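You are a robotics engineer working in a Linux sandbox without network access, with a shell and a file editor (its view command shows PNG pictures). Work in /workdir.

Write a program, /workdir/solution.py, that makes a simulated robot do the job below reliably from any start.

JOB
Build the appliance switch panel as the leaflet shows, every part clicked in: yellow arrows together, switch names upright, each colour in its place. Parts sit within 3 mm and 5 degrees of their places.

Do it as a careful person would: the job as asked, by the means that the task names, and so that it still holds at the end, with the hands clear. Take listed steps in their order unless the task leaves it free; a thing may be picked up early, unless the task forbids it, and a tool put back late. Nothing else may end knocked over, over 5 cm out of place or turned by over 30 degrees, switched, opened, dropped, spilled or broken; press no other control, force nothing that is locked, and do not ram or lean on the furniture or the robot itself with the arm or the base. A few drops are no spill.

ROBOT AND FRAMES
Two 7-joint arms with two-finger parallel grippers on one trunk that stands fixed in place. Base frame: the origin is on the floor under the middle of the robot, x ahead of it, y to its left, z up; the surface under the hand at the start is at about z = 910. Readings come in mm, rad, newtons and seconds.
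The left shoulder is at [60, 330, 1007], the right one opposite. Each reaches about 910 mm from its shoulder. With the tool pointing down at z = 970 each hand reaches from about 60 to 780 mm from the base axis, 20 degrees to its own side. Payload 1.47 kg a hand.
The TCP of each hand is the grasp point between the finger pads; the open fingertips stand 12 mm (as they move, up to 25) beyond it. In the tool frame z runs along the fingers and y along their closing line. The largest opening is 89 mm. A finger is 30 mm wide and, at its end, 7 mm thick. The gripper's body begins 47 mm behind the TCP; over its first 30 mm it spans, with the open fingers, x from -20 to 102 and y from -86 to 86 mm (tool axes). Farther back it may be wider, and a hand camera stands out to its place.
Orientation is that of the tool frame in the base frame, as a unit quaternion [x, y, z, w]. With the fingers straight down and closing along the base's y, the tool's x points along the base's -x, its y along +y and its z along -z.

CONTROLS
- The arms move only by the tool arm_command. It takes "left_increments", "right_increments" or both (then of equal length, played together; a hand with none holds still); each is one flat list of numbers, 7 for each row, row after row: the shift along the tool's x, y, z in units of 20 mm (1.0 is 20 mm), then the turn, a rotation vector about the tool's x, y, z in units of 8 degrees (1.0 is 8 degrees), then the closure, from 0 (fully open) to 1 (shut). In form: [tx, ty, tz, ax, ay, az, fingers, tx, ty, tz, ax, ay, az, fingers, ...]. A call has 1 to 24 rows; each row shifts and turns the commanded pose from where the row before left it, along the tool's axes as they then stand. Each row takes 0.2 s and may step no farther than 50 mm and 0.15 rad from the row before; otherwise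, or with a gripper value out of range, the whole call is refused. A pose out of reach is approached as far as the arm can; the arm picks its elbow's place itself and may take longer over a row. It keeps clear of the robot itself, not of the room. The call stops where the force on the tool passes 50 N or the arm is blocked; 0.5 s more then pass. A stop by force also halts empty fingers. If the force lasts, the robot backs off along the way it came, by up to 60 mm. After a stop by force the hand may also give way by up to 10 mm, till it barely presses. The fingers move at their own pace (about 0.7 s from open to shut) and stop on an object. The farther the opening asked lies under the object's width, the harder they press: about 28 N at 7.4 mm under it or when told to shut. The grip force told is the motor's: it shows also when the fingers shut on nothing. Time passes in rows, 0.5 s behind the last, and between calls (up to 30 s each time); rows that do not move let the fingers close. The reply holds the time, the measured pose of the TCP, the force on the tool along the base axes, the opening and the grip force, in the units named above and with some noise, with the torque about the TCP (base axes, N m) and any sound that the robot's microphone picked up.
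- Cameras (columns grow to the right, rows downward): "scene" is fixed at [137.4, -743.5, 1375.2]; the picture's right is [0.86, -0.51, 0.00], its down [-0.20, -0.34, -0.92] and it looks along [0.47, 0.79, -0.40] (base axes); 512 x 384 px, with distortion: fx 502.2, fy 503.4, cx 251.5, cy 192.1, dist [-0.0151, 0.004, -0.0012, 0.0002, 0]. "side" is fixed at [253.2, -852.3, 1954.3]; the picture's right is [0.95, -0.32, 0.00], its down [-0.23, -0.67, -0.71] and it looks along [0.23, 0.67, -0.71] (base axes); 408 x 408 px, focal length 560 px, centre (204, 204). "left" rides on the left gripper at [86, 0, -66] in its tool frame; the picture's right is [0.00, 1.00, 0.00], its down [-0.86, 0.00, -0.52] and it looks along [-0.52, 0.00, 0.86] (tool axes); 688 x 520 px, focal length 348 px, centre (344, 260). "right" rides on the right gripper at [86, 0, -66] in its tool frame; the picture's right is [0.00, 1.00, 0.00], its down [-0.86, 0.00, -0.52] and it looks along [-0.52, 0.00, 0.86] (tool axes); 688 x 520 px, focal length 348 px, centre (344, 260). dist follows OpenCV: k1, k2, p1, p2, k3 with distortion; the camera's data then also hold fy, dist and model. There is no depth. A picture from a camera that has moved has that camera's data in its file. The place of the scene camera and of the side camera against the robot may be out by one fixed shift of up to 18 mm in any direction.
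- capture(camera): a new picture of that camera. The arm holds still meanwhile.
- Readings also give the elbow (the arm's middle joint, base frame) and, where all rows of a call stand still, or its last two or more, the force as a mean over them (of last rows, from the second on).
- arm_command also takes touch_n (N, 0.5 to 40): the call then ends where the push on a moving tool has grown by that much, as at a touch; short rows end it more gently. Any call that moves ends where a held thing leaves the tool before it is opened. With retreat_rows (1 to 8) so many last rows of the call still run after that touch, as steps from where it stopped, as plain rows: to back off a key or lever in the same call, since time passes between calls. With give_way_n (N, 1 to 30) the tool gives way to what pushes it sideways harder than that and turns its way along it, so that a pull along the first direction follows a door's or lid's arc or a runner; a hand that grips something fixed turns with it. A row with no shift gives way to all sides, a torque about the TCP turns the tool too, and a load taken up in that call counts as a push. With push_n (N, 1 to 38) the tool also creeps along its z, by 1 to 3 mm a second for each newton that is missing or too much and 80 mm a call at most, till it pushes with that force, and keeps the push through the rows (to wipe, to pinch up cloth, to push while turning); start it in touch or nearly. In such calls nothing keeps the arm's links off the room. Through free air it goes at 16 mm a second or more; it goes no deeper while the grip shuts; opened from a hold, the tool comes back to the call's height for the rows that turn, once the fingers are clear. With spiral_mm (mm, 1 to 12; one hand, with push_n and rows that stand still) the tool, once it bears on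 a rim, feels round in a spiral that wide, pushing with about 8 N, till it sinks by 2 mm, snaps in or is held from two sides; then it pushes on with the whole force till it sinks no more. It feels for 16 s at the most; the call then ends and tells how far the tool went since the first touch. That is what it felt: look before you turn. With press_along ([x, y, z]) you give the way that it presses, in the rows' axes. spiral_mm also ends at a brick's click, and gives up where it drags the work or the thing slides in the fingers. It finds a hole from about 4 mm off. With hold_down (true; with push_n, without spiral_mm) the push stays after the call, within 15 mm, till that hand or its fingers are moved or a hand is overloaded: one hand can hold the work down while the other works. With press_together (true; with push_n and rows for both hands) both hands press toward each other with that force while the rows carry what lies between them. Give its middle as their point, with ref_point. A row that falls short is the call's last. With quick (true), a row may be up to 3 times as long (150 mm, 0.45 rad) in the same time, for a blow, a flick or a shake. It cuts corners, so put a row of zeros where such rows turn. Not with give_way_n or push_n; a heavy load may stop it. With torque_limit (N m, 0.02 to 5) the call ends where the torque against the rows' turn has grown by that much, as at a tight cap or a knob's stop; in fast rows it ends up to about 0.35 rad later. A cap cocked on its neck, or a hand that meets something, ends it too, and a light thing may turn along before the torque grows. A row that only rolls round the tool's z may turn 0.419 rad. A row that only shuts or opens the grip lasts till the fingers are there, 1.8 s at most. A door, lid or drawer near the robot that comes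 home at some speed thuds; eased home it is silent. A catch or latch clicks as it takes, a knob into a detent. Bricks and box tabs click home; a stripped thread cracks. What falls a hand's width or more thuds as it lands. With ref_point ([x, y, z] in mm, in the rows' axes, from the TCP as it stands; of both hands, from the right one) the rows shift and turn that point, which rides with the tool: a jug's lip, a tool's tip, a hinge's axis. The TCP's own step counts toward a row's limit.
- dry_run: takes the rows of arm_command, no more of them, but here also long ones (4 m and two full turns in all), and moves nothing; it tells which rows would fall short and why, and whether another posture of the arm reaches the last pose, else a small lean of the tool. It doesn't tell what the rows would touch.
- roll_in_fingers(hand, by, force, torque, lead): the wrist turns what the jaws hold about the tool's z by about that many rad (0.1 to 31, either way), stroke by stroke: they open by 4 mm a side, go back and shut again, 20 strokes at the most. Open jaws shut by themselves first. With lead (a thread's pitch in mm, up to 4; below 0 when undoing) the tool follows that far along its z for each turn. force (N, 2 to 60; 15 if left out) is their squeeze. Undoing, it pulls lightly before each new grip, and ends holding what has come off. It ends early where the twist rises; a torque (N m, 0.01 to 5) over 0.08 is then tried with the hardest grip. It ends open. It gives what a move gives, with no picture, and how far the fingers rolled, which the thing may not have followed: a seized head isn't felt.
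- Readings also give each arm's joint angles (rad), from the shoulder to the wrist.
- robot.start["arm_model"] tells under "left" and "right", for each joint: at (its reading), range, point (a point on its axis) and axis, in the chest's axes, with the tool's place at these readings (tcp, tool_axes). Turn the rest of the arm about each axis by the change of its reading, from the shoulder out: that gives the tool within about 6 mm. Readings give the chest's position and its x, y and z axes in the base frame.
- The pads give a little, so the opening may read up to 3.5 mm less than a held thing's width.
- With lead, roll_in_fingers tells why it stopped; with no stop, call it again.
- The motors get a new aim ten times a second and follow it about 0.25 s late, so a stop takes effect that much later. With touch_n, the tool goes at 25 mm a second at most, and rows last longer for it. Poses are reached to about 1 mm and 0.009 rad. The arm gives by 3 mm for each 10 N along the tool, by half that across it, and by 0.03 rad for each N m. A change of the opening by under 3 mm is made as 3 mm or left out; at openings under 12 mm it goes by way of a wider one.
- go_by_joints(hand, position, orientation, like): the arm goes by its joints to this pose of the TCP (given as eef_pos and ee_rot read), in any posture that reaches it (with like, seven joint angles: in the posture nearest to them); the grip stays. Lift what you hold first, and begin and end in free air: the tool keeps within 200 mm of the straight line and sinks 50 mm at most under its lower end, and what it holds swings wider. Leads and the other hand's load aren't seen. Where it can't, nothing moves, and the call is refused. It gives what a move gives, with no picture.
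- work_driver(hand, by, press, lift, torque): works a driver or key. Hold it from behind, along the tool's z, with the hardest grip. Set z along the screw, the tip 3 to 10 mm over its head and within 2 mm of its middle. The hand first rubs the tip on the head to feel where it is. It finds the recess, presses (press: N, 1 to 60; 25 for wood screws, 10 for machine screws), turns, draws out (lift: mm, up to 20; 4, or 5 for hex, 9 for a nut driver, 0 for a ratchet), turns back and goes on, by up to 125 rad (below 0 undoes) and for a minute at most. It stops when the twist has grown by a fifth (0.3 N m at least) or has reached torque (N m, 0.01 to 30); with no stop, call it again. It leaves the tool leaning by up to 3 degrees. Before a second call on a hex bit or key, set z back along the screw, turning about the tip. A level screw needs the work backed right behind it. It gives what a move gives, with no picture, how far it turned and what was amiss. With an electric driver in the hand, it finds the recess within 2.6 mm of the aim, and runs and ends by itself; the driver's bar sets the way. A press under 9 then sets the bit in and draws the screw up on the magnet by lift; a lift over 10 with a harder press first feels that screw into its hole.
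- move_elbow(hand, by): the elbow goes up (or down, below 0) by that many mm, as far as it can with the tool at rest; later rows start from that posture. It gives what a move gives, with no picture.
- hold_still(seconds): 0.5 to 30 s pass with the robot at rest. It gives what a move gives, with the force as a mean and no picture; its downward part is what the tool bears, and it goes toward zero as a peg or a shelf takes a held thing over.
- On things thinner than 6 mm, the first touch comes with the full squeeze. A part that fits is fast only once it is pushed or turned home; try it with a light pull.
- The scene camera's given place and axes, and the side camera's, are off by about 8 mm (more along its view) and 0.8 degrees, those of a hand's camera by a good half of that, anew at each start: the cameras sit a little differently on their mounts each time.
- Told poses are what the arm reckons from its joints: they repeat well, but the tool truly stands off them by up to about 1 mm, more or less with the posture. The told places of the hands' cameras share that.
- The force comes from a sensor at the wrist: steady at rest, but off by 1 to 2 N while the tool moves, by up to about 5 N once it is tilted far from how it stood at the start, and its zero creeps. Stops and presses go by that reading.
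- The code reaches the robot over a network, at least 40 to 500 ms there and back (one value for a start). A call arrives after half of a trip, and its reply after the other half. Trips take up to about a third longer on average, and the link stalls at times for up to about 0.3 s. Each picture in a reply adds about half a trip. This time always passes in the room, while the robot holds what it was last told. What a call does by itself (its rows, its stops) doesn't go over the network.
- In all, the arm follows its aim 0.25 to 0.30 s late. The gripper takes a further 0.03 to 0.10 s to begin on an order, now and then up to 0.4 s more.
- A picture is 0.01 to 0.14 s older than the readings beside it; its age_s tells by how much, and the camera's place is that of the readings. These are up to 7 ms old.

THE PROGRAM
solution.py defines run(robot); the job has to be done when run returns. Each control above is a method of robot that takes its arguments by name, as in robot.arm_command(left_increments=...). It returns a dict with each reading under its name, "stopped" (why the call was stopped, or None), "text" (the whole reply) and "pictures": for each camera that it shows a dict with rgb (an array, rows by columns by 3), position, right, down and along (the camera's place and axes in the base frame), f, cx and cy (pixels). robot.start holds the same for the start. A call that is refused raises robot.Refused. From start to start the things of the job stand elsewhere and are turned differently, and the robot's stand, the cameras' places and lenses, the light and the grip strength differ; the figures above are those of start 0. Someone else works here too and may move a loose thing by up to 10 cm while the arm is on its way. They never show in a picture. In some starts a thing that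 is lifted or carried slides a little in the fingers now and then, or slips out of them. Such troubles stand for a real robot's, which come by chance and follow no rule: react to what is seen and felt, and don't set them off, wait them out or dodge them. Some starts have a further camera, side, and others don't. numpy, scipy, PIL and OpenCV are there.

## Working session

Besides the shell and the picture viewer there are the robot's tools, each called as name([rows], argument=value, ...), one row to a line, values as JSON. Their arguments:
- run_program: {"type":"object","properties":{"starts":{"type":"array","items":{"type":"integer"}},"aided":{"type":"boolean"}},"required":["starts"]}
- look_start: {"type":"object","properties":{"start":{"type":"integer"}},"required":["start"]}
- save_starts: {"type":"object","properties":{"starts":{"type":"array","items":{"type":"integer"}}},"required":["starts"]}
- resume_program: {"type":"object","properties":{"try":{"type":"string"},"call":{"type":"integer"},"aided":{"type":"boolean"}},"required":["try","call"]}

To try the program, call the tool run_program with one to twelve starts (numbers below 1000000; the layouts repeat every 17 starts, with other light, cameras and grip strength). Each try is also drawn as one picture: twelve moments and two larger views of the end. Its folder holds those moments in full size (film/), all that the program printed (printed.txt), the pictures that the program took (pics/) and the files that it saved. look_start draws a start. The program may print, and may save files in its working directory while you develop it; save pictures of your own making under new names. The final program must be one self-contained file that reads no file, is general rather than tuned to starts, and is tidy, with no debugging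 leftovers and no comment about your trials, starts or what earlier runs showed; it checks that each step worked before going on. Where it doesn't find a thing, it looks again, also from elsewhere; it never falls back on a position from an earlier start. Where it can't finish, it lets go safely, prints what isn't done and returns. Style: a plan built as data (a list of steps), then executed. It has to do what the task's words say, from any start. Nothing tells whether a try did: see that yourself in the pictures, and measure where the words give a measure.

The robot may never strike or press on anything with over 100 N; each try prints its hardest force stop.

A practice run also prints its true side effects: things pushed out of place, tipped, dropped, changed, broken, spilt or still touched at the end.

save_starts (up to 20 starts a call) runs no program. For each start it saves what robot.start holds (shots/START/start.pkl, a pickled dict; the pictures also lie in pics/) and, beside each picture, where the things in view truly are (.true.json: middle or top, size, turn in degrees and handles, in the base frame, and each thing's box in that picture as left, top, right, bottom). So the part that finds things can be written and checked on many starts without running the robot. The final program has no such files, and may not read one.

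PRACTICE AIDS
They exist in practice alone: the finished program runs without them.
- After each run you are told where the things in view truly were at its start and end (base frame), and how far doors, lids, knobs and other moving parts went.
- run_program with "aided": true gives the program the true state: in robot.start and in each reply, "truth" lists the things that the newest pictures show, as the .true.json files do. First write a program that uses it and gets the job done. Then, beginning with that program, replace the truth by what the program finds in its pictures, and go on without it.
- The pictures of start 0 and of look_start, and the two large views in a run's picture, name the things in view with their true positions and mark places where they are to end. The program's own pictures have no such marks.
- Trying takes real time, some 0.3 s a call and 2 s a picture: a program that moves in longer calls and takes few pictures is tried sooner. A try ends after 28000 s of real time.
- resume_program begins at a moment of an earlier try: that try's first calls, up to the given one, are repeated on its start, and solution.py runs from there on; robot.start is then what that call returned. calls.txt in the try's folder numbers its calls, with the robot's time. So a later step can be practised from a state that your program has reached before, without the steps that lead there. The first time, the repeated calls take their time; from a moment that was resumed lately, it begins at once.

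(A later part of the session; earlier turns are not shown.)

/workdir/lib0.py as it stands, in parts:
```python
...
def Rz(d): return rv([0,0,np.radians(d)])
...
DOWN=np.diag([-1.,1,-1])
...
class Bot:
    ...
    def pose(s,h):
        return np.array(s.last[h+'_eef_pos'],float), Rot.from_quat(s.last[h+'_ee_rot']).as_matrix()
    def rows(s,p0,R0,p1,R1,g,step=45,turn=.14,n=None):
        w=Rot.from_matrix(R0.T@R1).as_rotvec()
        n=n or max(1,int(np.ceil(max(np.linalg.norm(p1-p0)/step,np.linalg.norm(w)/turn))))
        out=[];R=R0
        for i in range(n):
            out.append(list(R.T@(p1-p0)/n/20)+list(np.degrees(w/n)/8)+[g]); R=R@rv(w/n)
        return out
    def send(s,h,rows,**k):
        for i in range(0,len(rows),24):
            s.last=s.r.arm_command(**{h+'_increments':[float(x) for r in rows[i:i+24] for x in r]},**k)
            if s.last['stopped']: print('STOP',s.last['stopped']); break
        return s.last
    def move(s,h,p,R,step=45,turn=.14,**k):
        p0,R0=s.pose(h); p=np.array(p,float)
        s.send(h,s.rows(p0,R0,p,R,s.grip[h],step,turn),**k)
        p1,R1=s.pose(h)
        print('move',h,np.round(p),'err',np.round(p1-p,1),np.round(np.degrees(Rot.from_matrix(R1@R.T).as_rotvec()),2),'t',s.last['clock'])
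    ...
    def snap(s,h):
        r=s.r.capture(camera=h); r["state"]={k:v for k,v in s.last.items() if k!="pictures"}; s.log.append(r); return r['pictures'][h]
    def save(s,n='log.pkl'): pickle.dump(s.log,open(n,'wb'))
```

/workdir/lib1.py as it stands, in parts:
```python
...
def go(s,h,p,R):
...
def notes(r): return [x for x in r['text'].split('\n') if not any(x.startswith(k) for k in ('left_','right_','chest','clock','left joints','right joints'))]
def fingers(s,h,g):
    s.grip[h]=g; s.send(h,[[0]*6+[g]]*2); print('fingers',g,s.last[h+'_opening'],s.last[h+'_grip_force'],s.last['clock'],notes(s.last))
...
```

```bash
cd /workdir; cat u.py; cat mont.py; cat tl.py; cat geo.py; cat geo2.py; cat solution.py | tail -70
```

```text
import pickle,numpy as np,cv2
from scipy.spatial.transform import Rotation as Rot
from mont import mont
np.set_printoptions(precision=2,suppress=True,linewidth=200)
def load(run): return pickle.load(open(f'runs/{run}/log.pkl','rb'))
def pic(l): return list(l['pictures'].values())[0]
def pose(s,h): return np.array(s[h+'_eef_pos']),Rot.from_quat(s[h+'_ee_rot']).as_matrix()
def proj(p,X):
    d=X-p['position']; z=d@p['along']
    return np.stack([p['cx']+p['f']*(d@p['right'])/z,p['cy']+p['f']*(d@p['down'])/z],-1)
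def rect(p,o,u,v,ur,vr,s=4,grid=10,gamma=.6,proj=proj):
    a=np.arange(ur[0],ur[1],1/s);b=np.arange(vr[0],vr[1],1/s)
    X=o+a[None,:,None]*u+b[:,None,None]*v
    m=proj(p,X).astype('f4')-.5
    im=cv2.remap(p['rgb'],m[...,0],m[...,1],cv2.INTER_CUBIC)
    im=(255*(im/255)**gamma).astype('u1').copy()
    if grid:
        ov=im.copy()
        for x in range(int(np.ceil(ur[0]/grid))*grid,ur[1],grid):
            c=int((x-ur[0])*s);cv2.line(ov,(c,0),(c,9999),(0,255,0),1)
        for y in range(int(np.ceil(vr[0]/grid))*grid,vr[1],grid):
            c=int((y-vr[0])*s);cv2.line(ov,(0,c),(9999,c),(0,255,0),1)
        im=cv2.addWeighted(im,.75,ov,.25,0)
        for x in range(int(np.ceil(ur[0]/grid))*grid,ur[1],grid): cv2.putText(im,str(x),(int((x-ur[0])*s)-8,10),0,.33,(255,255,0),1)
        for y in range(int(np.ceil(vr[0]/grid))*grid,vr[1],grid): cv2.putText(im,str(y),(0,int((y-vr[0])*s)+3),0,.33,(255,255,0),1)
    return im
import sys,glob,numpy as np
from PIL import Image, ImageDraw
def mont(ims,out,cols=3,labels=None):
    ims=[Image.fromarray(m) if isinstance(m,np.ndarray) else m for m in ims]
    w=max(m.size[0] for m in ims);h=max(m.size[1] for m in ims)
    W=Image.new('RGB',(w*cols,h*((len(ims)+cols-1)//cols)))
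    d=ImageDraw.Draw(W)
    for i,m in enumerate(ims):
        W.paste(m,((i%cols)*w,(i//cols)*h))
        if labels: d.text(((i%cols)*w+4,(i//cols)*h+4),str(labels[i]),fill=(0,255,0))
    W.save(out)
if __name__=='__main__':
    import pickle
    L=pickle.load(open(sys.argv[1]+'/log.pkl','rb'))
    idx=[int(a) for a in sys.argv[3:]]
    mont([list(L[i]['pictures'].values())[0]['rgb'] for i in idx],sys.argv[2],2 if len(idx)<=4 else 3,idx)
import json,sys,glob
for s in sys.argv[1:]:
    T={}
    print('--',s)
    seen=set()
    for f in sorted(glob.glob(f'shots/{s}/pics/*.true.json')):
        for t in json.load(open(f))['things']:
            k=(t['name'],tuple(t['centre']))
            if k in seen: continue
            seen.add(k)
            print('  %-22s'%t['name'],t['centre'],t['size'],t['yaw'],t['tilt'],t['foot_top_z'],{a:b for a,b in t.items() if a not in('name','centre','size','yaw','tilt','foot_top_z','box')} or '')
"""dimension study: edge fit with free parameters"""
from u import *
from scipy.optimize import least_squares
def rv(v): return Rot.from_rotvec(v).as_matrix()
class V:
    def __init__(s,l):
        s.hand=list(l['pictures'])[0]; p=pic(l); s.rgb=p['rgb']; s.im=cv2.GaussianBlur(p['rgb'].astype('f4'),(0,0),.6)
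        s.p0=np.array(p['position']); s.A0=Rot.from_matrix(np.array([p['right'],p['down'],p['along']]).T).as_matrix(); s.f=p['f']; s.c=np.array([p['cx'],p['cy']])-.5
        s.state=l['state']
    def cam(s,c): return s.p0+s.A0@c[:3], s.A0@rv(c[3:6]/300)
    def proj(s,X,c):
        p,A=s.cam(c); Y=(X-p)@A; return s.c+s.f*Y[...,:2]/Y[...,2:]
def hits(P,Q,boxes):
    # segment P->Q hits any box (lo,hi)
    d=Q-P; d=np.where(np.abs(d)<1e-9,1e-9,d)
    t0=(boxes[None,:,0]-P[:,None])/d[:,None]; t1=(boxes[None,:,1]-P[:,None])/d[:,None]
    a=np.minimum(t0,t1).max(-1); b=np.maximum(t0,t1).min(-1)
    return ((a<b)&(b>0)&(a<1)).any(1)
def rectedges(x0,x1,y0,y1,z): return [((x0,y0,z),(x1,y0,z)),((x1,y0,z),(x1,y1,z)),((x1,y1,z),(x0,y1,z)),((x0,y1,z),(x0,y0,z))]
def vert(x,y,z0,z1): return [((a*x,b*y,z0),(a*x,b*y,z1)) for a in(-1,1) for b in (-1,1)]
def box(x,y,z0,z1,cx=0,cy=0): return [(cx-x,cy-y,z0),(cx+x,cy+y,z1)]
def samples(edges,n):
    E=np.array(edges,float); t=(np.arange(n)+1)/(n+1)
    P=E[:,None,0]+(E[:,None,1]-E[:,None,0])*t[None,:,None]
    T=np.repeat((E[:,1]-E[:,0])[:,None],n,1); T=T/np.linalg.norm(T,axis=-1,keepdims=True)
    return P.reshape(-1,3),T.reshape(-1,3)
def frame_m(d):
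    e=rectedges(-d['a'],d['a'],-d['b'],d['b'],0)
    for s in(-1,1): e+=rectedges(-d['wx'],d['wx'],s*d['wc']-d['wy'],s*d['wc']+d['wy'],0)
    return e,[box(1,1,-5,-1)]
def box_m(d):
    e=rectedges(-d['a'],d['a'],-d['b'],d['b'],0)+rectedges(-d['ia'],d['ia'],-d['ib'],d['ib'],0)+rectedges(-d['X'],d['X'],-d['Y'],d['Y'],-d['h'])
    for s in(-1,1):
        for t in (-1,1):
            e+=[((s*d['p'],t*d['p'],-d['ph']),(s*d['p'],t*d['ib'],-d['ph'])),((s*d['p'],t*d['p'],-d['ph']),(s*d['ia'],t*d['p'],-d['ph']))]
    w=(d['a']-d['ia'])/2
    return e,[box(w,d['b'],-d['h'],0,s*(d['a']-w)) for s in(-1,1)]+[box(d['a'],w,-d['h'],0,0,s*(d['b']-w)) for s in(-1,1)]
def mod_m(d):
    x,y,h,bx,by,H=[d[k] for k in('x','y','h','bx','by','H')]
    e=rectedges(-x,x,-y,y,0)+rectedges(-x,x,-y,y,-h)+vert(x,y,0,-h)+vert(bx,by,-h,-H)+rectedges(-bx,bx,-by,by,-H)
    if 'sx' in d: e+=rectedges(-d['sx'],d['sx'],-d['sy'],d['sy'],0)
    if 'rx' in d:
        c=[(-d['rx'],d['r0'],d['z0']),(d['rx'],d['r0'],d['z0']),(d['rx'],d['r1'],d['z1']),(-d['rx'],d['r1'],d['z1'])]
        e+=[(c[i],c[i-1]) for i in range(4)]
    return e,[box(x,y,-h,0),box(bx,by,-H,-h)]
def search(v,uv,n,r):
    s=np.arange(-r-1,r+1.01,.5); t=np.stack([-n[:,1],n[:,0]],1)
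    pr=0
    for k in(-1.5,0,1.5):
        m=(uv[:,None]+n[:,None]*s[None,:,None]+k*t[:,None]).astype('f4'); pr=pr+cv2.remap(v.im,m[...,0],m[...,1],cv2.INTER_LINEAR)/3
    g=np.linalg.norm(pr[:,2:]-pr[:,:-2],axis=-1); s=s[1:-1]
    pk=(g[:,1:-1]>=g[:,2:])&(g[:,1:-1]>g[:,:-2])
    sc=pk*np.minimum(g[:,1:-1],25)*np.exp(-.5*(s[1:-1]/(r/2))**2)
    j=sc.argmax(1)+1;i=np.arange(len(j)); a,b,c=g[i,j-1],g[i,j],g[i,j+1]
    return s[j]+.5*np.clip(.5*(a-c)/np.minimum(a-2*b+c,-1e-6),-1,1), (sc.max(1)>2.5)
def fingermask(uv):
    ok=(uv[:,0]>5)&(uv[:,0]<683)&(uv[:,1]>5)&(uv[:,1]<515)
    return ok&~((uv[:,1]>325)&(np.abs(uv[:,0]-344)>115))
def fit(objs,cams,dims,free,radii,freecam=True,n=10):
    for r in radii:
        cor=[]
        for k,o in enumerate(objs):
            e,b=o['m'](dims[o['d']]); P,T=samples(e,n); b=np.array(b,float); b[:,0]+=.15; b[:,1]-=.15
            for v in o['views']:
                c=cams[v.hand]; X=P@o['R'].T+o['p']; uv=v.proj(X,c); t=v.proj(X+T@o['R'].T*.1,c)-uv
                nn=np.stack([t[:,1],-t[:,0]],1); nn/=np.linalg.norm(nn,axis=1,keepdims=True)
                ok=~hits(P,np.tile((v.cam(c)[0]-o['p'])@o['R'],(len(P),1)),b)&fingermask(uv)&(X[:,2]>o.get('zmin',0))
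                off,good=search(v,uv,nn,r); ok&=good
                cor.append((k,v,ok,nn[ok],(uv+nn*off[:,None])[ok]))
        hs=list(cams) if freecam else []
        def unpack(x):
            C=dict(cams); i=0
            for h in hs: C[h]=cams[h]+x[i:i+6]; i+=6
            O=[]
            for o in objs: O.append((rv(x[i+3:i+6]/50)@o['R'],o['p']+x[i:i+3])); i+=6
            D={k:dict(v) for k,v in dims.items()}
            for a,b in free: D[a][b]+=x[i]; i+=1
            return C,O,D
        def res(x):
            C,O,D=unpack(x); Ps=[samples(o['m'](D[o['d']])[0],n)[0]@R.T+p for o,(R,p) in zip(objs,O)]
            return np.concatenate([((v.proj(Ps[k][ok],C[v.hand])-q)*nn).sum(1) for k,v,ok,nn,q in cor]+[x*.03])
        s=least_squares(res,np.zeros(6*len(hs)+6*len(objs)+len(free)),loss='cauchy',f_scale=max(.5,r/6),max_nfev=12)
        C,O,D=unpack(s.x); cams.update(C); dims.update(D)
        for o,(R,p) in zip(objs,O): o['R'],o['p']=R,p
        print(r,'med',np.median(np.abs(s.fun)).round(2),len(s.fun))
    return cor
def draw(o,v,cams,dims,r=None,s=3):
    e,b=o['m'](dims[o['d']]); P,T=samples(e,25); b=np.array(b,float); b[:,0]+=.15; b[:,1]-=.15; c=cams[v.hand]
    ok=~hits(P,np.tile((v.cam(c)[0]-o['p'])@o['R'],(len(P),1)),b); uv=v.proj(P@o['R'].T+o['p'],c)[ok]
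    lo=np.maximum(uv.min(0)-10,0).astype(int); hi=(uv.max(0)+10).astype(int)
    im=v.rgb[lo[1]:hi[1],lo[0]:hi[0]]; s=480/max(im.shape[:2]); im=cv2.resize((255*(im/255)**.7).astype('u1'),None,fx=s,fy=s,interpolation=cv2.INTER_CUBIC)
    for q in (uv-lo+.5)*s-.5: cv2.circle(im,(int(q[0]*8),int(q[1]*8)),6,(0,255,0),-1,cv2.LINE_AA,3)
    return im
def Z(d): return rv([0,0,np.radians(d)])
if __name__=='__main__':
    L=load('007_start8'); Vs=[V(l) for l in L]
    cams={'left':np.zeros(6),'right':np.zeros(6)}
    dims={'frame':dict(a=69,b=69,wx=37.5,wy=17,wc=32),'plate':dict(a=73,b=73,wx=38.5,wy=20,wc=32),'box':dict(a=73,b=73,ia=70,ib=70,X=100,Y=95,h=45,p=58,ph=5)}
    objs=[dict(m=frame_m,d='frame',R=Z(-86),p=np.array([520,178,938.]),views=Vs[0:5]),
          dict(m=frame_m,d='plate',R=Z(-86),p=np.array([548,-246,943.]),views=Vs[27:31]),
          dict(m=box_m,d='box',R=Z(-70),p=np.array([598,-30,1004.]),views=Vs[22:27])]
    fit(objs[:2],cams,dims,[],[16,12,10,8,6,4])
    fit(objs[2:],cams,dims,[],[6,4],freecam=False)
    free=[(a,b) for a in dims for b in dims[a]]
    fit(objs,cams,dims,free,[5,4,3,3,2])
    print(cams); 
    for k in dims: print(k,{a:round(float(b),2) for a,b in dims[k].items()})
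    for o in objs: print(o['p'],Rot.from_matrix(o['R']).as_euler('xyz',degrees=True))
    pickle.dump(cams,open('cams8.pkl','wb'))
    mont([draw(o,v,cams,dims) for o in objs for v in o['views'][:4]],'v/a.png',4)
from geo import *
L=load('007_start8'); Vs=[V(l) for l in L]
cams={'left':np.array([2.5,-2.8,6,-3.9,1,-1.9]),'right':np.array([-2.8,-1,-5,0,3.4,.5])}
dims={'frame':dict(a=69,b=69,wx=38,wy=16.8,wc=33),'plate':dict(a=73,b=73,wx=39,wy=20.7,wc=33),'box':dict(a=73,b=73,ia=70,ib=70,X=100,Y=95,h=45,p=56,ph=5)}
objs=[dict(m=frame_m,d='frame',R=Z(-86.5),p=np.array([520,178,938.]),views=Vs[0:5]),
      dict(m=frame_m,d='plate',R=Z(-86),p=np.array([548,-246,943.]),views=Vs[27:31]),
      dict(m=box_m,d='box',R=Z(-70),p=np.array([598,-30,1004.]),views=Vs[22:27])]
fit(objs,cams,dims,[],[8,6,4])
free=[(a,b) for a in dims for b in dims[a] if (a,b) not in(('frame','a'),('frame','b'),('box','X'),('box','Y'))]
fit(objs,cams,dims,free,[4,3,3,2])
print(cams); 
for k in dims: print(k,{a:round(float(b),2) for a,b in dims[k].items()})
for o in objs: print(o['p'],Rot.from_matrix(o['R']).as_euler('xyz',degrees=True))
pickle.dump(cams,open('cams8.pkl','wb'))
dims={'sw':dict(x=12.4,y=19,h=10,bx=12,by=16.2,H=37,rx=8.5,r0=-14,r1=6,z0=1,z1=3.5),'fu':dict(x=12.4,y=19,h=10,bx=12,by=16.2,H=37,sx=5.5,sy=11.5),'ca':dict(x=7,y=13,h=11,bx=5,by=11,H=25)}
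def lying(c,az,H,tilt=90,flip=0):
    R=Z(az)@rv([0,np.radians(tilt),0])@Z(flip); return dict(R=R,p=np.array(c)+R[:,2]*H/2)
objs=[dict(m=mod_m,d='sw',R=Z(-86),p=np.array([654,126,956.]),views=[Vs[i] for i in(5,6,7,2)]),
 dict(m=mod_m,d='sw',R=Z(-86),p=np.array([650,186,956.]),views=[Vs[i] for i in(5,6,7,2)]),
 dict(m=mod_m,d='fu',R=Z(-86),p=np.array([674,-178,956.]),views=[Vs[i] for i in(31,32,33,27)]),
 dict(m=mod_m,d='fu',**lying([565,-355,931.3],74,37),views=Vs[34:39]),
 dict(m=mod_m,d='ca',**lying([590,391,917],-1,25,81),views=Vs[17:22]),
 dict(m=mod_m,d='ca',**lying([517,397,917],-80,25,81),views=Vs[12:17])]
fit(objs,cams,dims,[],[10,8,6,4],False,6)
free=[(a,b) for a in dims for b in dims[a]]
fit(objs,cams,dims,free,[5,4,3,3,2],False,6)
for k in dims: print(k,{a:round(float(b),2) for a,b in dims[k].items()})
for o in objs: print(o['p'],o['R'][:,2])
mont([draw(o,v,cams,dims) for o in objs[::2]+objs[3:4] for v in o['views'][:4]],'v/a.png',4)
        W=Wn if it==0 else .3*W+.7*Wn
    e=(E-S)/a; z3=np.cos(aa)*e-np.sin(aa)*np.cross(y4,e); x3=np.cross(y4,z3)
    ang=lambda u,v,ax: np.arctan2(dot(np.cross(u,v),ax),dot(u,v))
    Z=np.array([0,0,1.])
    out=[]
    for s in (1,-1):
        y2=s*unit(np.cross(Z,z3))
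        out.append(np.stack([np.arctan2(-y2[...,0],y2[...,1]),ang(Z,z3,y2),ang(y2,y4,z3),ang(z3,z5,y4),ang(y4,y6,z5),ang(z5,z,y6),ang(y6,-R[...,1],z)],-1))
    q=np.where((np.abs(out[0][...,[0,2]]).sum(-1)<np.abs(out[1][...,[0,2]]).sum(-1))[...,None],out[0],out[1])*sg(h)
    err=np.linalg.norm(fk(h,q)[0]-p,axis=-1)
    return q,err,d[...,0]
def best_q(h,p,R,verbose=False):
    sw=np.repeat(np.radians(np.arange(-30,61,5.)),2); fl=np.tile([1,-1],len(sw)//2)
    q,err,d=ik(h,np.tile(p,(len(sw),1)),np.tile(R,(len(sw),1,1)),sw,fl)
    m=np.minimum(q-LO,HI-q).min(-1)
    cost=np.abs(sw-.2)+np.maximum(0,.5-m)*4+100*(err>1)+100*(m<0)+(fl<0)*.3
    i=cost.argmin()
    return (q[i] if cost[i]<50 else None),d[i]
def go(s,h,p,R):
    p=np.array(p,float); q,d=best_q(h,p,R)
    if q is None: print('NO IK',h,p,d); return False
    t0=s.last['clock']
    try: s.last=s.r.go_by_joints(hand=h,position=[float(x) for x in p],orientation=[float(x) for x in Rot.from_matrix(R).as_quat()],like=[float(x) for x in q])
    except s.r.Refused as e: print('REFUSED',e); return False
    p1,R1=s.pose(h)
    print('go',h,np.round(p),'d %.0f'%d,'err',np.round(p1-p,1),np.round(np.degrees(Rot.from_matrix(R1@R.T).as_rotvec()),2),'dq',np.round(s.last[h+'_joint angles']-q,2),'q',np.round(q,2),'dt %.1f'%(s.last['clock']-t0),s.last['stopped'])
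    return True
Bot.go=go
def notes(r): return [x for x in r['text'].split('\n') if not any(x.startswith(k) for k in ('left_','right_','chest','clock','left joints','right joints'))]
def fingers(s,h,g):
    s.grip[h]=g; s.send(h,[[0]*6+[g]]*2); print('fingers',g,s.last[h+'_opening'],s.last[h+'_grip_force'],s.last['clock'],notes(s.last))
Bot.fingers=fingers
np.set_printoptions(precision=2,suppress=True,linewidth=200)
def view(b,h,t,yaw,tilt,d,safe=1090):
    R=Rz(yaw)@Ry(tilt)@DOWN
    p=np.array(t,float)-R@(CAM_P+CAM_A*d)
    if best_q(h,p,R)[0] is None: print('no view',t,yaw,tilt); return
    p0,R0=b.pose(h)
    if p0[2]<safe-40: b.move(h,[p0[0],p0[1],safe-40],R0)
    if not b.go(h,[p[0],p[1],max(p[2],safe-40)],R): return
    if p[2]<safe-40: b.move(h,p,R)
    print('  PIC',len(b.log),h,t,yaw,tilt,d,b.last[h+'_joint angles'])
    b.snap(h)
Bot.view=view
import builtins
def run(robot):
    b=Bot(robot); 
    global print
    print=lambda *a,**k: builtins.print(*a,**k) if a[0] in('NO IK','REFUSED','STOP') else None
    for h in('left','right'):
        st={k:v for k,v in robot.start.items() if k!='pictures'}
        b.log.append(dict(pictures={h:robot.start['pictures'][h]},state=st,truth=robot.start.get('truth')))
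    def cam(h,c,yaw,tilt):
        R=Rz(yaw)@Ry(tilt)@DOWN
        if b.go(h,np.array(c,float)-R@CAM_P,R): b.snap(h)
    def park(h):
        s=1 if h=='left' else -1
        b.go(h,[280,s*480,1230],Rz(s*150)@DOWN)
    park('right')
    for h,s,ys in(('left',1,(40,240,440)),('right',-1,(-20,-190,-360))):
        cam(h,[520,s*150,1220],s*10,-22)
        cam(h,[540,s*290,1170],s*270,8)
        cam(h,[540,s*100,1170],s*90,8)
        for y in ys: cam(h,[560,y,1190],180,31)
        for y in ys[::-1]: cam(h,[730,y,1190],180,31)
        b.fingers(h,.6); b.snap(h); b.fingers(h,0)
        park(h)
    for l in b.log:
        p=list(l['pictures'].values())[0]
    b.save()
```

```bash
cd /workdir; ls runs; python3 tl.py 0 8; python3 mont.py runs/008_start17 v/a.png 2 3 4 5 6 7 8 9 10; python3 mont.py runs/008_start17 v/b.png 12 13 14 15 16 17 18 19 20; ls runs/004_start0 runs/004_start0/pics | head -40
```

```text
002_start2
003_start0
004_start0
005_start8
006_start8
007_start8
008_start17
008_start18
008_start19
008_start20
008_start21
008_start22
008_start23
008_start24
008_start25
009_start26
009_start27
009_start28
009_start29
009_start30
009_start31
009_start32
009_start33
-- 0
  back box block         [476.0, -39.0, 961.0] [200.0, 190.0, 85.0] 165.0 0 [919.0, 1004.0] 
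  grid frame             [518.0, 183.0, 935.0] [138.0, 138.0, 5.0] -91.0 0 [933.0, 938.0] 
  red switch module      [674.0, 275.0, 931.0] [25.0, 38.0, 41.0] -4.0 90 [919.0, 944.0] 
  blue switch module     [704.0, 22.0, 927.0] [25.0, 38.0, 41.0] -2.0 91 [910.0, 945.0] 
  black switch module    [681.0, 173.0, 931.0] [25.0, 38.0, 41.0] -178.0 90 [919.0, 944.0] 
  fuse module            [695.0, -130.0, 929.0] [25.0, 38.0, 37.0] -1.0 81 [909.0, 949.0] 
  fuse module            [696.0, -221.0, 929.0] [25.0, 38.0, 37.0] -1.0 102 [910.0, 947.0] 
  fuse module            [757.0, -299.0, 922.0] [25.0, 38.0, 37.0] 83.0 90 [910.0, 935.0] 
  face plate             [509.0, -242.0, 938.0] [146.0, 146.0, 10.0] -91.0 0 [933.0, 943.0] 
  brown fuse carrier     [523.0, 347.0, 921.0] [14.0, 26.0, 25.0] 53.0 110 [910.0, 932.0] 
  black fuse carrier     [735.0, 383.0, 917.0] [14.0, 26.0, 25.0] 50.0 81 [908.0, 926.0] 
  red fuse carrier       [608.0, 400.0, 917.0] [14.0, 26.0, 25.0] -79.0 90 [910.0, 924.0] 
  switch parts board     [554.0, -28.0, 921.0] [720.0, 270.0, 23.0] -91.0 0 [910.0, 933.0] 
-- 8
  back box block         [598.0, -30.0, 961.0] [200.0, 190.0, 85.0] -70.0 0 [919.0, 1004.0] 
  grid frame             [520.0, 178.0, 935.0] [138.0, 138.0, 5.0] -86.0 0 [933.0, 938.0] 
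  red switch module      [688.0, 391.0, 922.0] [25.0, 38.0, 41.0] -120.0 90 [910.0, 935.0] 
  blue switch module     [654.0, 126.0, 939.0] [25.0, 38.0, 41.0] -86.0 0 [919.0, 960.0] 
  black switch module    [650.0, 186.0, 939.0] [25.0, 38.0, 41.0] -86.0 0 [919.0, 960.0] 
  fuse module            [674.0, -178.0, 937.0] [25.0, 38.0, 37.0] -86.0 0 [919.0, 956.0] 
  fuse module            [737.0, -220.0, 928.0] [25.0, 38.0, 37.0] 4.0 79 [909.0, 946.0] 
  fuse module            [565.0, -355.0, 931.0] [25.0, 38.0, 37.0] -106.0 90 [919.0, 944.0] 
  face plate             [548.0, -246.0, 938.0] [146.0, 146.0, 10.0] -86.0 0 [933.0, 943.0] 
  brown fuse carrier     [590.0, 391.0, 917.0] [14.0, 26.0, 25.0] 179.0 81 [908.0, 926.0] 
  black fuse carrier     [517.0, 397.0, 917.0] [14.0, 26.0, 25.0] 100.0 81 [908.0, 926.0] 
  red fuse carrier       [520.0, 428.0, 917.0] [14.0, 26.0, 25.0] -134.0 90 [910.0, 924.0] 
  switch parts board     [574.0, -29.0, 921.0] [720.0, 270.0, 23.0] -86.0 0 [910.0, 933.0] 
runs/004_start0:
calls.txt
film
film.png
log.pkl
pics
printed.txt
solution.py

runs/004_start0/pics:
000_left.json
000_left.png
000_right.json
000_right.png
000_scene.json
000_scene.png
000_side.json
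000_side.png
002_left.json
002_left.png
004_left.json
004_left.png
007_left.json
007_left.png
009_left.json
009_left.png
011_left.json
011_left.png
013_left.json
013_left.png
016_left.json
016_left.png
018_left.json
018_left.png
020_left.json
020_left.png
```

View /workdir/v/a.png

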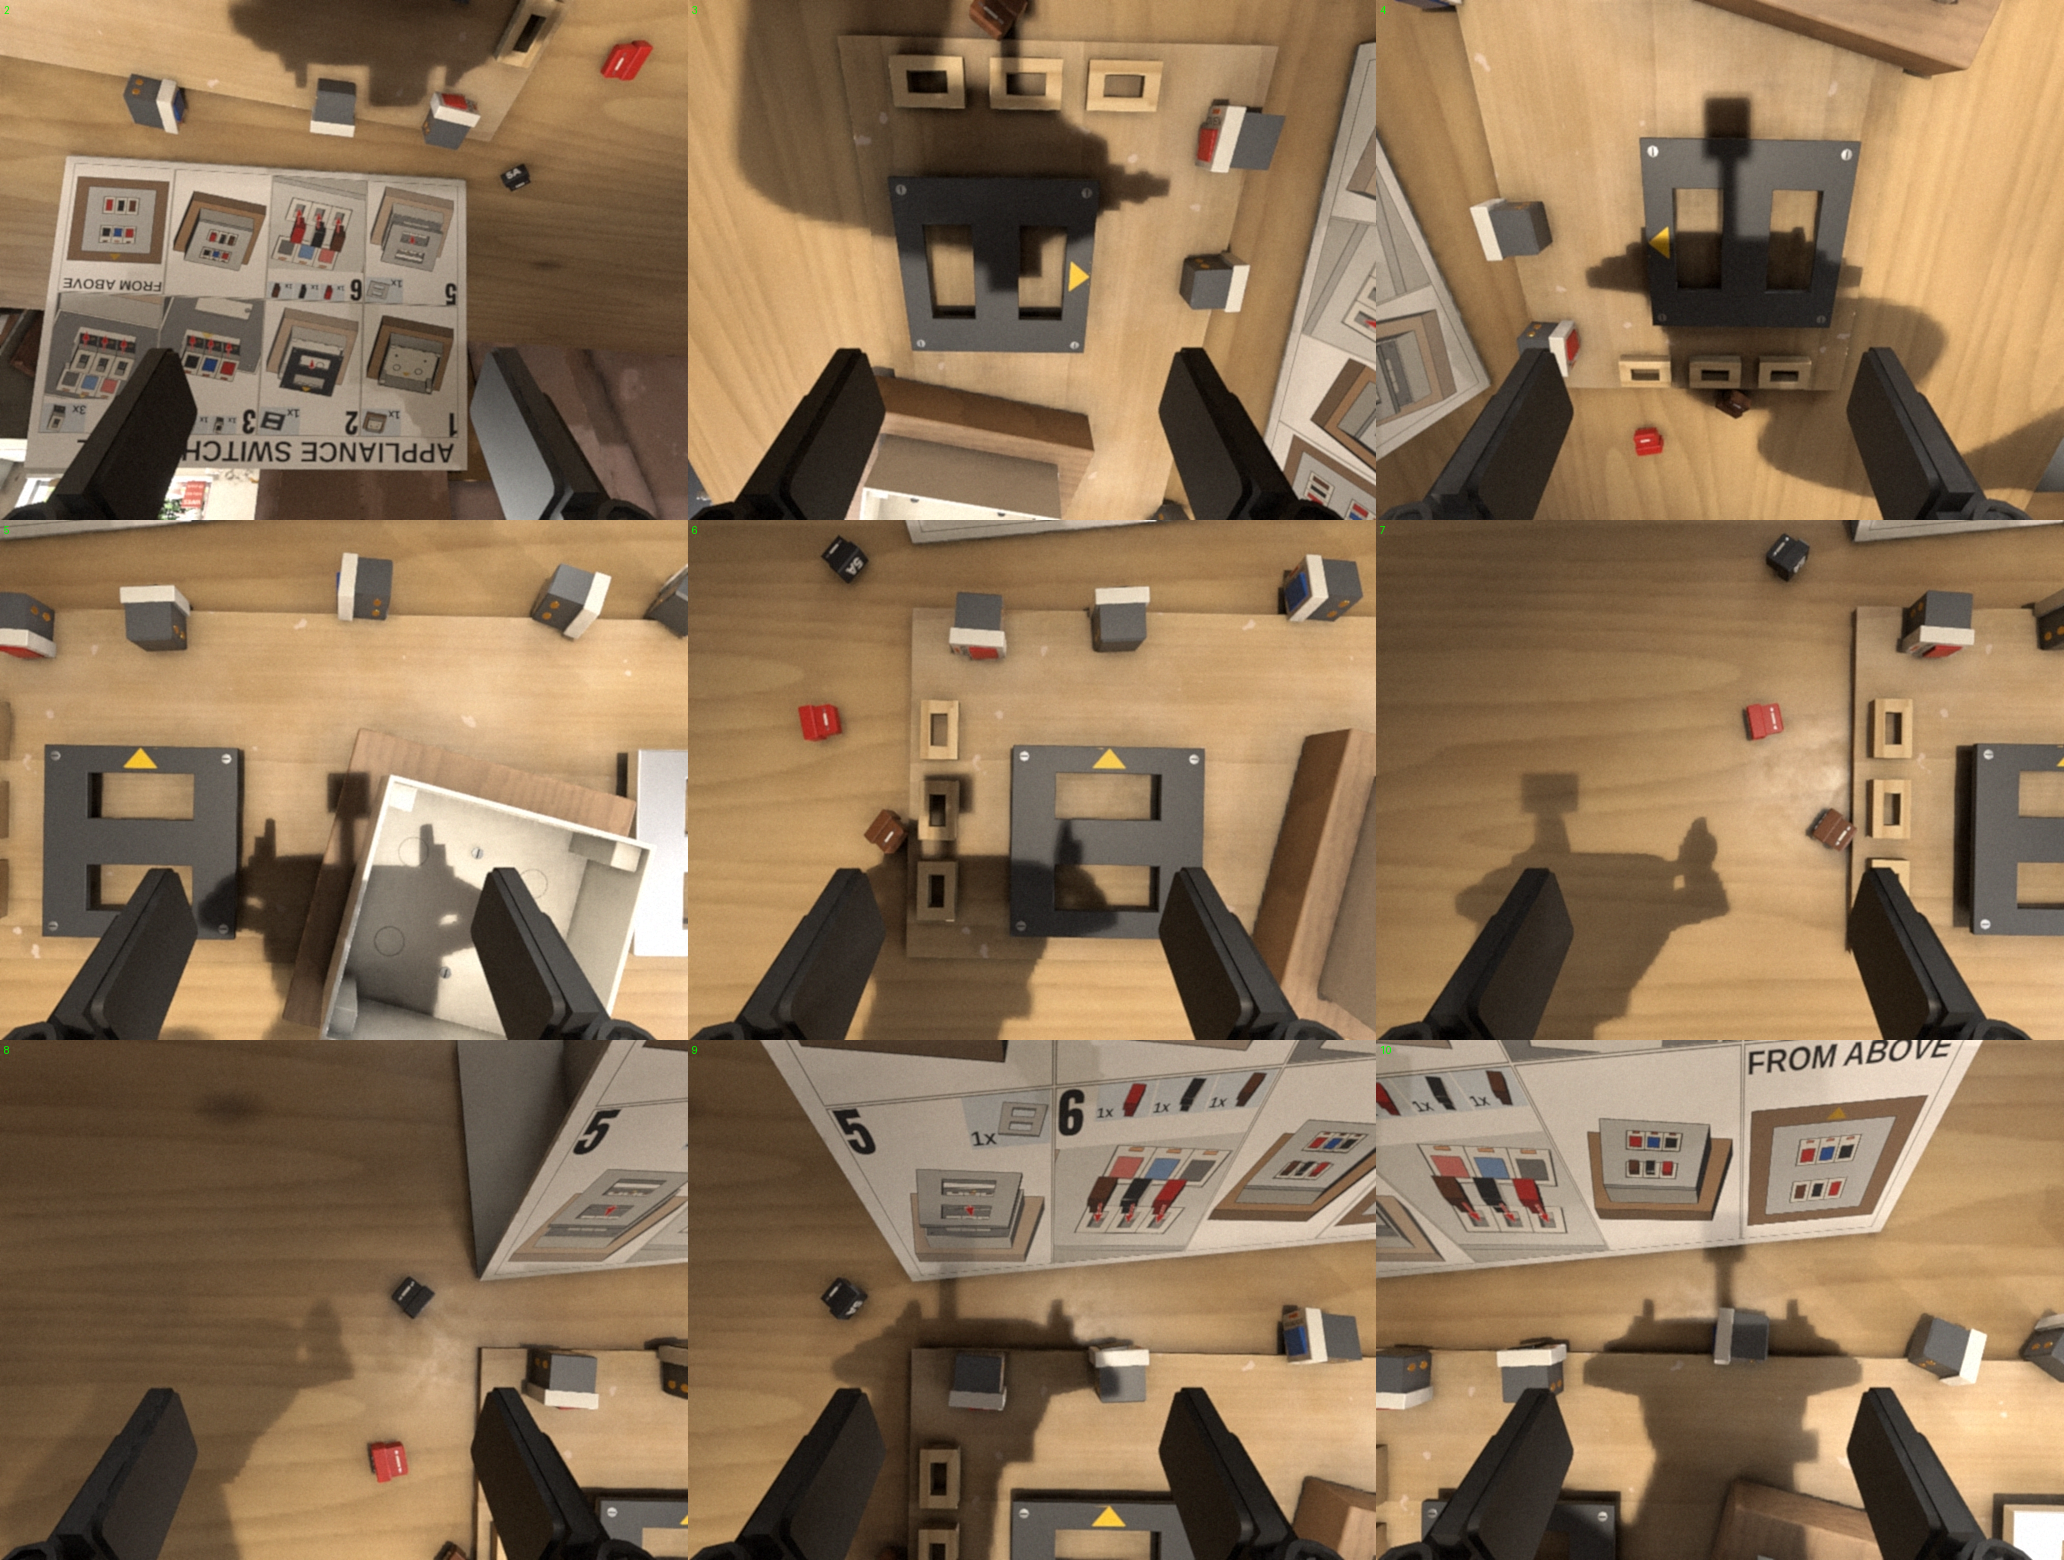

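View /workdir/v/b.png

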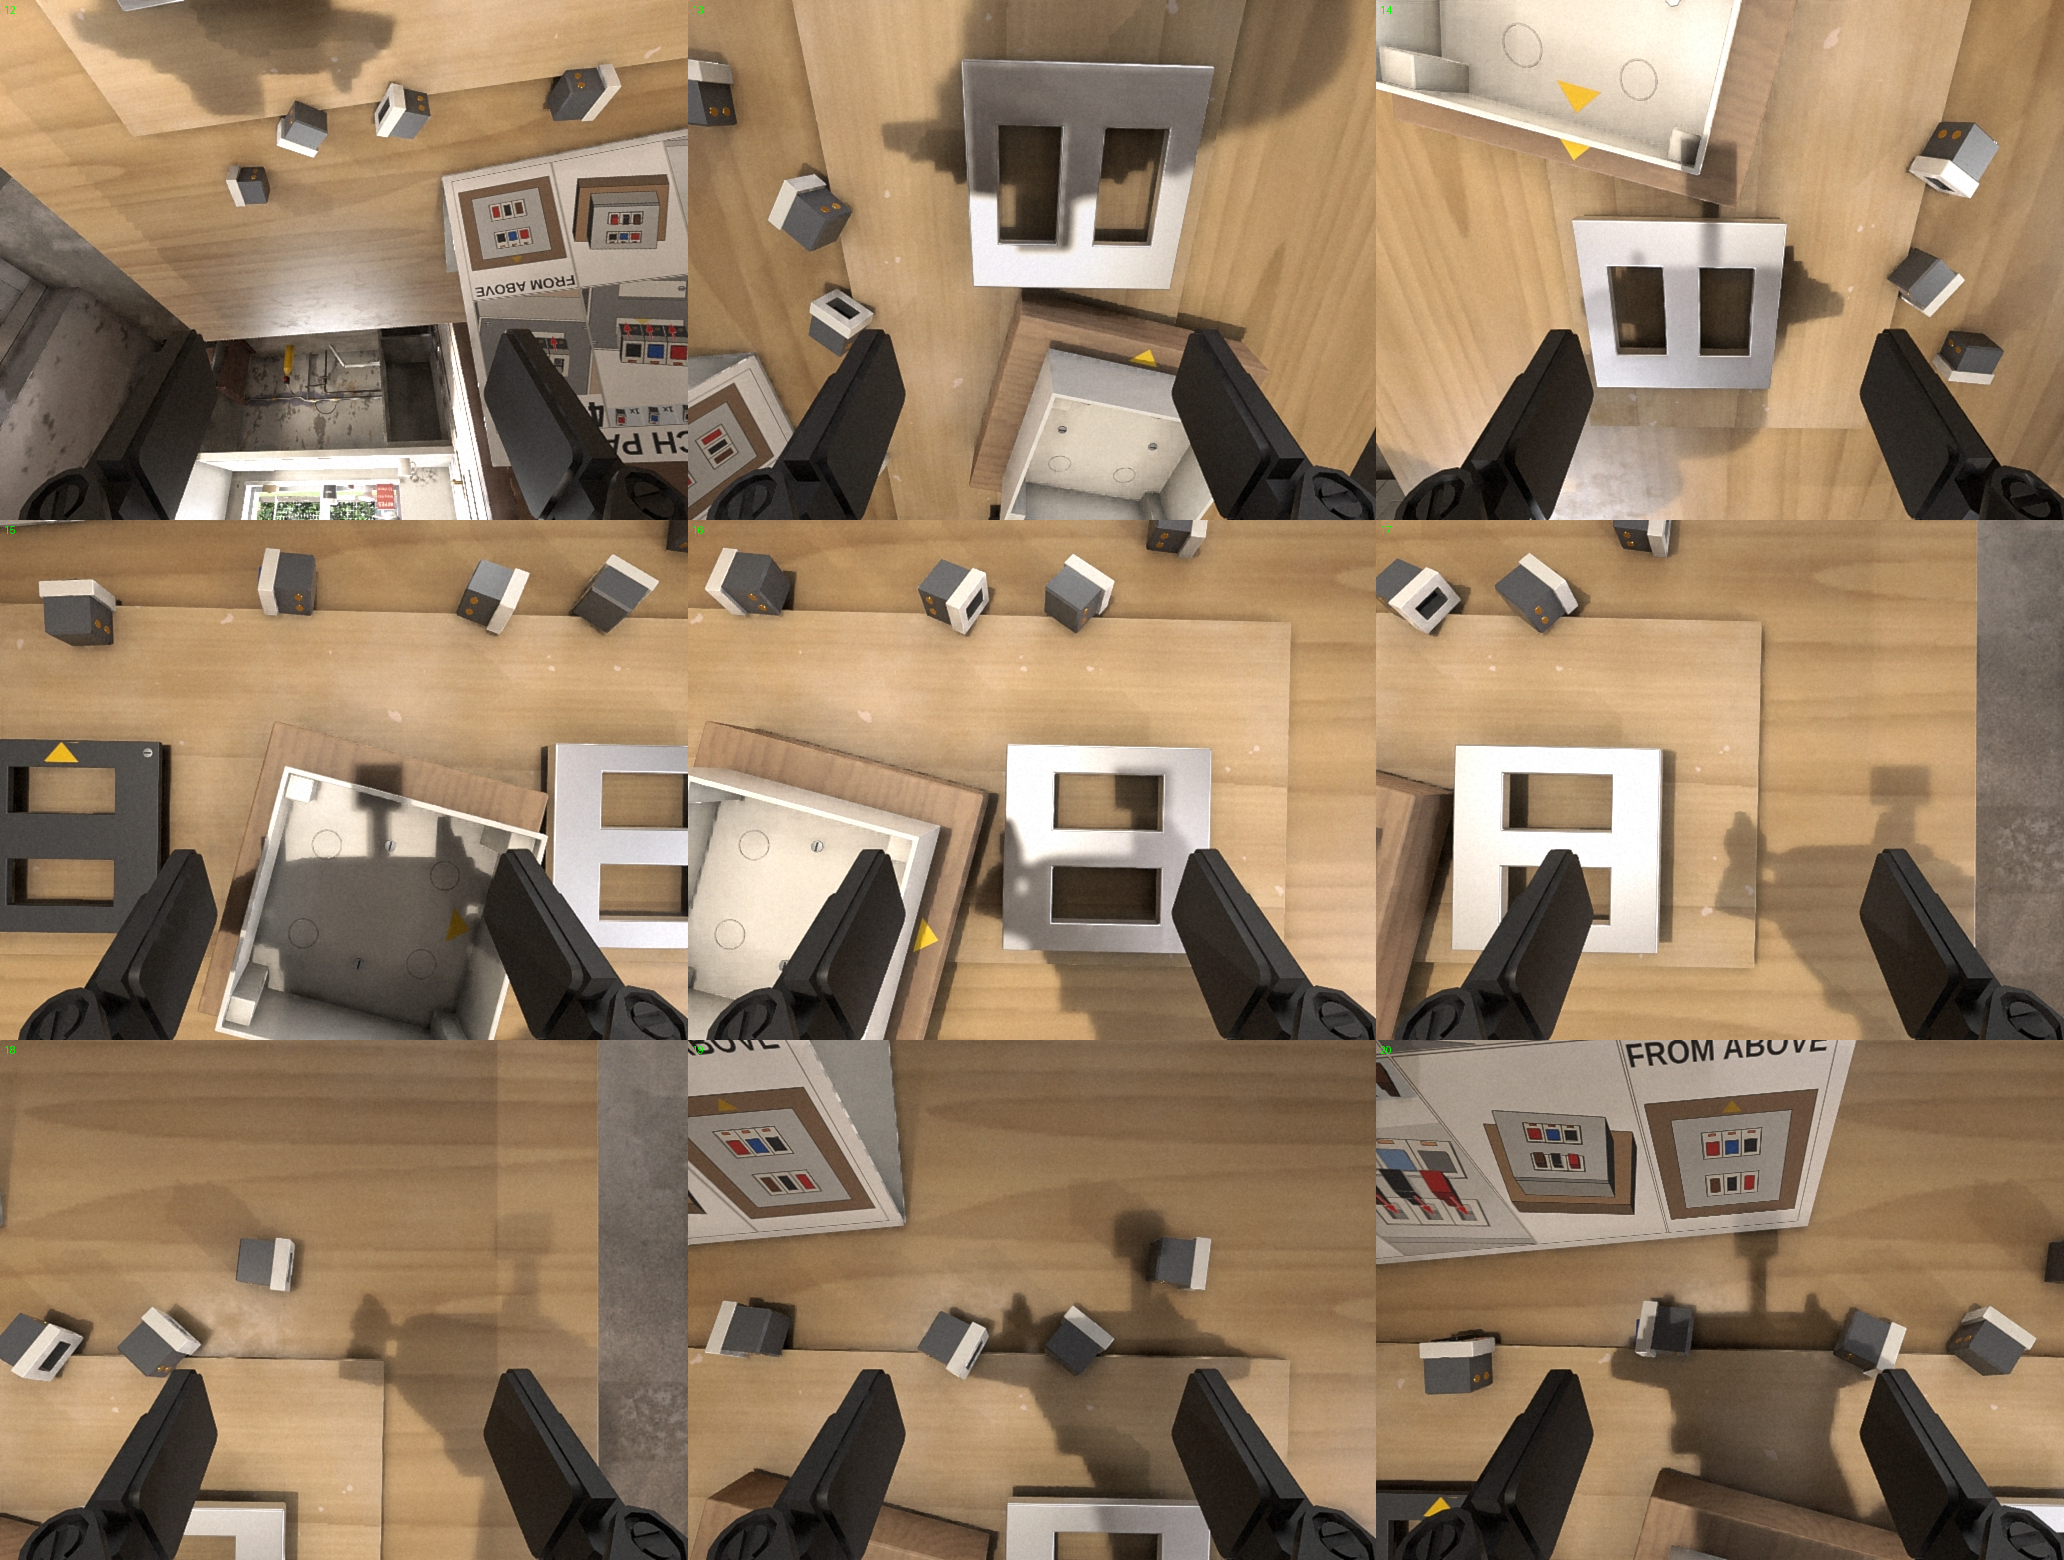

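```bash
cd /workdir; cat > lib2.py <<'EOF'
def say(b,h,tag=''):
    r=b.last; p,R=b.pose(h)
    print('  ',tag,'p',p,'F',np.array(r[h+'_force']),'M',np.array(r[h+'_moment']),'open',r[h+'_opening'],r[h+'_grip_force'],'t',r['clock'],'|',r['stopped'],'|',notes(r))
def tr(b,name):
    for l in b.log[::-1]:
        for t in l.get('truth') or []:
            if t['name']==name: return t
def opening(b,h,w): b.fingers(h,1-w/89)
def pr(b,names):
    for n in names:
        for t in b.log[-1].get('truth') or []:
            if n in t['name']: print('     TRUE',t['name'],t['centre'],t['yaw'],t['tilt'],t['foot_top_z'])
TIP=24.5
def park(b,h):
    s=1 if h=='left' else -1
    b.go(h,[280,s*480,1230],Rz(s*150)@DOWN)
def down(b,h,d,n=None,**k):
    p,R=b.pose(h); b.send(h,b.rows(p,R,p-[0,0,d],R,b.grip[h],n=n),**k); say(b,h,'down %g %s'%(d,k))
EOF
cat > e1.py <<'EOF'
def run(robot):
    b=Bot(robot); h='left'
    park(b,'right')
    opening(b,h,50)
    R=Rz(-86.5+180)@DOWN
    b.go(h,[520,178,1020],R); b.snap(h); pr(b,['frame','box'])
    b.move(h,[520,178,938-11+TIP],R); say(b,h)
    b.fingers(h,1); say(b,h); b.snap(h); pr(b,['frame'])
    b.move(h,[520,178,1070],R); say(b,h)
    R=Rz(-70+180)@DOWN
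    b.go(h,[598,-30,1070],R); b.snap(h); pr(b,['frame','box'])
    b.move(h,[598,-30,1004+10-11+TIP],R); b.snap(h); pr(b,['frame','box'])
    for i in range(14):
        down(b,h,1.); 
        if b.last[h+'_force'][2]>25: break
    b.snap(h); pr(b,['frame','box'])
    b.send(h,[[0]*6+[1]]*8,push_n=36); say(b,h,'push')
    b.snap(h); pr(b,['frame','box'])
    opening(b,h,50); down(b,h,-60); b.snap(h); pr(b,['frame','box'])
    b.save()
EOF
cat lib0.py kin_.py lib1.py lib2.py e1.py > solution.py
```

```text
(no output)
```

run_program(starts=[8], aided=true)

```text
start 8: the program ran to its end; ended at 35 s after 31 calls; force stops 0; side effects: none; picture: runs/010_start8/film.png
truly, at the start (base frame, mm): back box block middle [598.0, -30.0, 961.0], turned -70.0 degrees; grid frame middle [520.0, 178.0, 935.0], turned -86.0 degrees; red switch module middle [688.0, 391.0, 922.0], turned -120.0 degrees; blue switch module middle [654.0, 126.0, 939.0], turned -86.0 degrees; black switch module middle [650.0, 186.0, 939.0], turned -86.0 degrees; fuse module middle [674.0, -178.0, 937.0], turned -86.0 degrees; fuse module middle [737.0, -220.0, 928.0], turned 4.0 degrees; fuse module middle [565.0, -355.0, 931.0], turned -106.0 degrees; face plate middle [548.0, -246.0, 938.0], turned -86.0 degrees; brown fuse carrier middle [590.0, 391.0, 917.0], turned 179.0 degrees; black fuse carrier middle [517.0, 397.0, 917.0], turned 100.0 degrees; red fuse carrier middle [520.0, 428.0, 917.0], turned -134.0 degrees; switch parts board middle [574.0, -29.0, 921.0], turned -86.0 degrees
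truly, at the end (base frame, mm): back box block middle [598.0, -30.0, 961.0], turned -70.0 degrees; grid frame middle [598.0, -30.0, 1002.0], turned -70.0 degrees; red switch module middle [688.0, 391.0, 922.0], turned -120.0 degrees; blue switch module middle [654.0, 126.0, 939.0], turned -86.0 degrees; black switch module middle [650.0, 186.0, 939.0], turned -86.0 degrees; fuse module middle [674.0, -178.0, 937.0], turned -86.0 degrees; fuse module middle [737.0, -220.0, 928.0], turned 4.0 degrees; fuse module middle [565.0, -355.0, 931.0], turned -106.0 degrees; face plate middle [548.0, -246.0, 938.0], turned -86.0 degrees; brown fuse carrier middle [590.0, 391.0, 917.0], turned 179.0 degrees; black fuse carrier middle [517.0, 397.0, 917.0], turned 100.0 degrees; red fuse carrier middle [520.0, 428.0, 917.0], turned -134.0 degrees; switch parts board middle [574.0, -29.0, 921.0], turned -86.0 degrees; switch leaflet middle [909.0, 49.0, 1043.0], turned -87.0 degrees
 -30.0, 961.0] -70.0 0 [919.0, 1004.0]
move left [ 598.  -30. 1028.] err [0.9 0.3 0.3] [ 0.03 -0.16 -0.05] t 14.8
     TRUE grid frame [598.0, -30.0, 1010.0] -70.0 0 [1007.0, 1013.0]
     TRUE back box block [598.0, -30.0, 961.0] -70.0 0 [919.0, 1004.0]
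   down 1 {} p [ 598.6  -29.8 1026.4] F [ 0.   0.1 -0.6] M [0. 0. 0.] open 32.6 28.0 t 16.0 | None | []
   down 1 {} p [ 598.3  -29.7 1025. ] F [ 0.  -0.2 -0.8] M [0.03 0.01 0.01] open 32.6 28.3 t 17.0 | None | []
   down 1 {} p [ 598.4  -29.7 1024.9] F [-0.1 -0.1 -1. ] M [0.01 0.   0.01] open 32.6 27.8 t 17.9 | None | []
   down 1 {} p [ 598.4  -29.9 1023. ] F [ 0.1 -0.3 -0.8] M [0.05 0.03 0.  ] open 32.6 28.2 t 18.9 | None | []
   down 1 {} p [ 598.5  -29.9 1023. ] F [ 0.  -0.3 -0.8] M [0.04 0.01 0.  ] open 32.6 28.1 t 19.8 | None | []
   down 1 {} p [ 598.5  -30.1 1021.2] F [-0.2 -0.1 -0.5] M [0.   0.   0.01] open 32.6 27.8 t 20.8 | None | []
   down 1 {} p [ 598.8  -30.  1020.1] F [-0.2 -0.4 -0.6] M [0.05 0.01 0.01] open 32.6 27.5 t 21.7 | None | []
   down 1 {} p [ 598.8  -30.  1019.9] F [-0.4 -0.6 -0.3] M [ 0.08 -0.01  0.  ] open 32.6 28.1 t 22.7 | None | []
   down 1 {} p [ 598.7  -30.1 1019.6] F [-0.6 -0.1  1.5] M [ 0.01 -0.1   0.  ] open 32.6 27.9 t 23.6 | None | []
   down 1 {} p [ 598.6  -30.2 1019.4] F [-0.8  0.1  3.7] M [ 0.02 -0.09  0.  ] open 32.6 28.0 t 24.6 | None | []
   down 1 {} p [ 598.6  -30.2 1019.4] F [-0.6  0.1  5. ] M [ 0.04 -0.04  0.  ] open 32.6 27.9 t 25.5 | None | []
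   down 1 {} p [ 598.6  -30.2 1019.4] F [-0.5  0.1  6.2] M [ 0.06 -0.03  0.01] open 32.6 28.4 t 26.5 | None | []
   down 1 {} p [ 598.6  -30.2 1019.4] F [-0.3 -0.3  7.6] M [0.12 0.   0.  ] open 32.6 28.1 t 27.5 | None | []
   down 1 {} p [ 598.6  -30.2 1019.3] F [-0.4 -0.2  8.9] M [ 0.11 -0.01  0.  ] open 32.6 27.6 t 28.4 | None | []
     TRUE grid frame [598.0, -30.0, 1003.0] -70.0 0 [1000.0, 1005.0]
     TRUE back box block [598.0, -30.0, 961.0] -70.0 0 [919.0, 1004.0]
   push p [ 598.   -29.9 1017.6] F [-5.6  5.8 34.5] M [ 0.12  0.19 -0.02] open 32.6 27.6 t 31.1 | None | ['heard: snap']
     TRUE grid frame [598.0, -30.0, 1002.0] -70.0 0 [999.0, 1004.0]
     TRUE back box block [598.0, -30.0, 961.0] -70.0 0 [919.0, 1004.0]
fingers 0.4382022471910112 49.6 0.0 33.6 []
   down -60 {} p [ 599.3  -30.9 1050.8] F [0.1 0.1 0.4] M [-0.02  0.01 -0.01] open 49.6 0.0 t 34.9 | None | []
     TRUE grid frame [598.0, -30.0, 1002.0] -70.0 0 [999.0, 1004.0]
     TRUE back box block [598.0, -30.0, 961.0] -70.0 0 [919.0, 1004.0]
```

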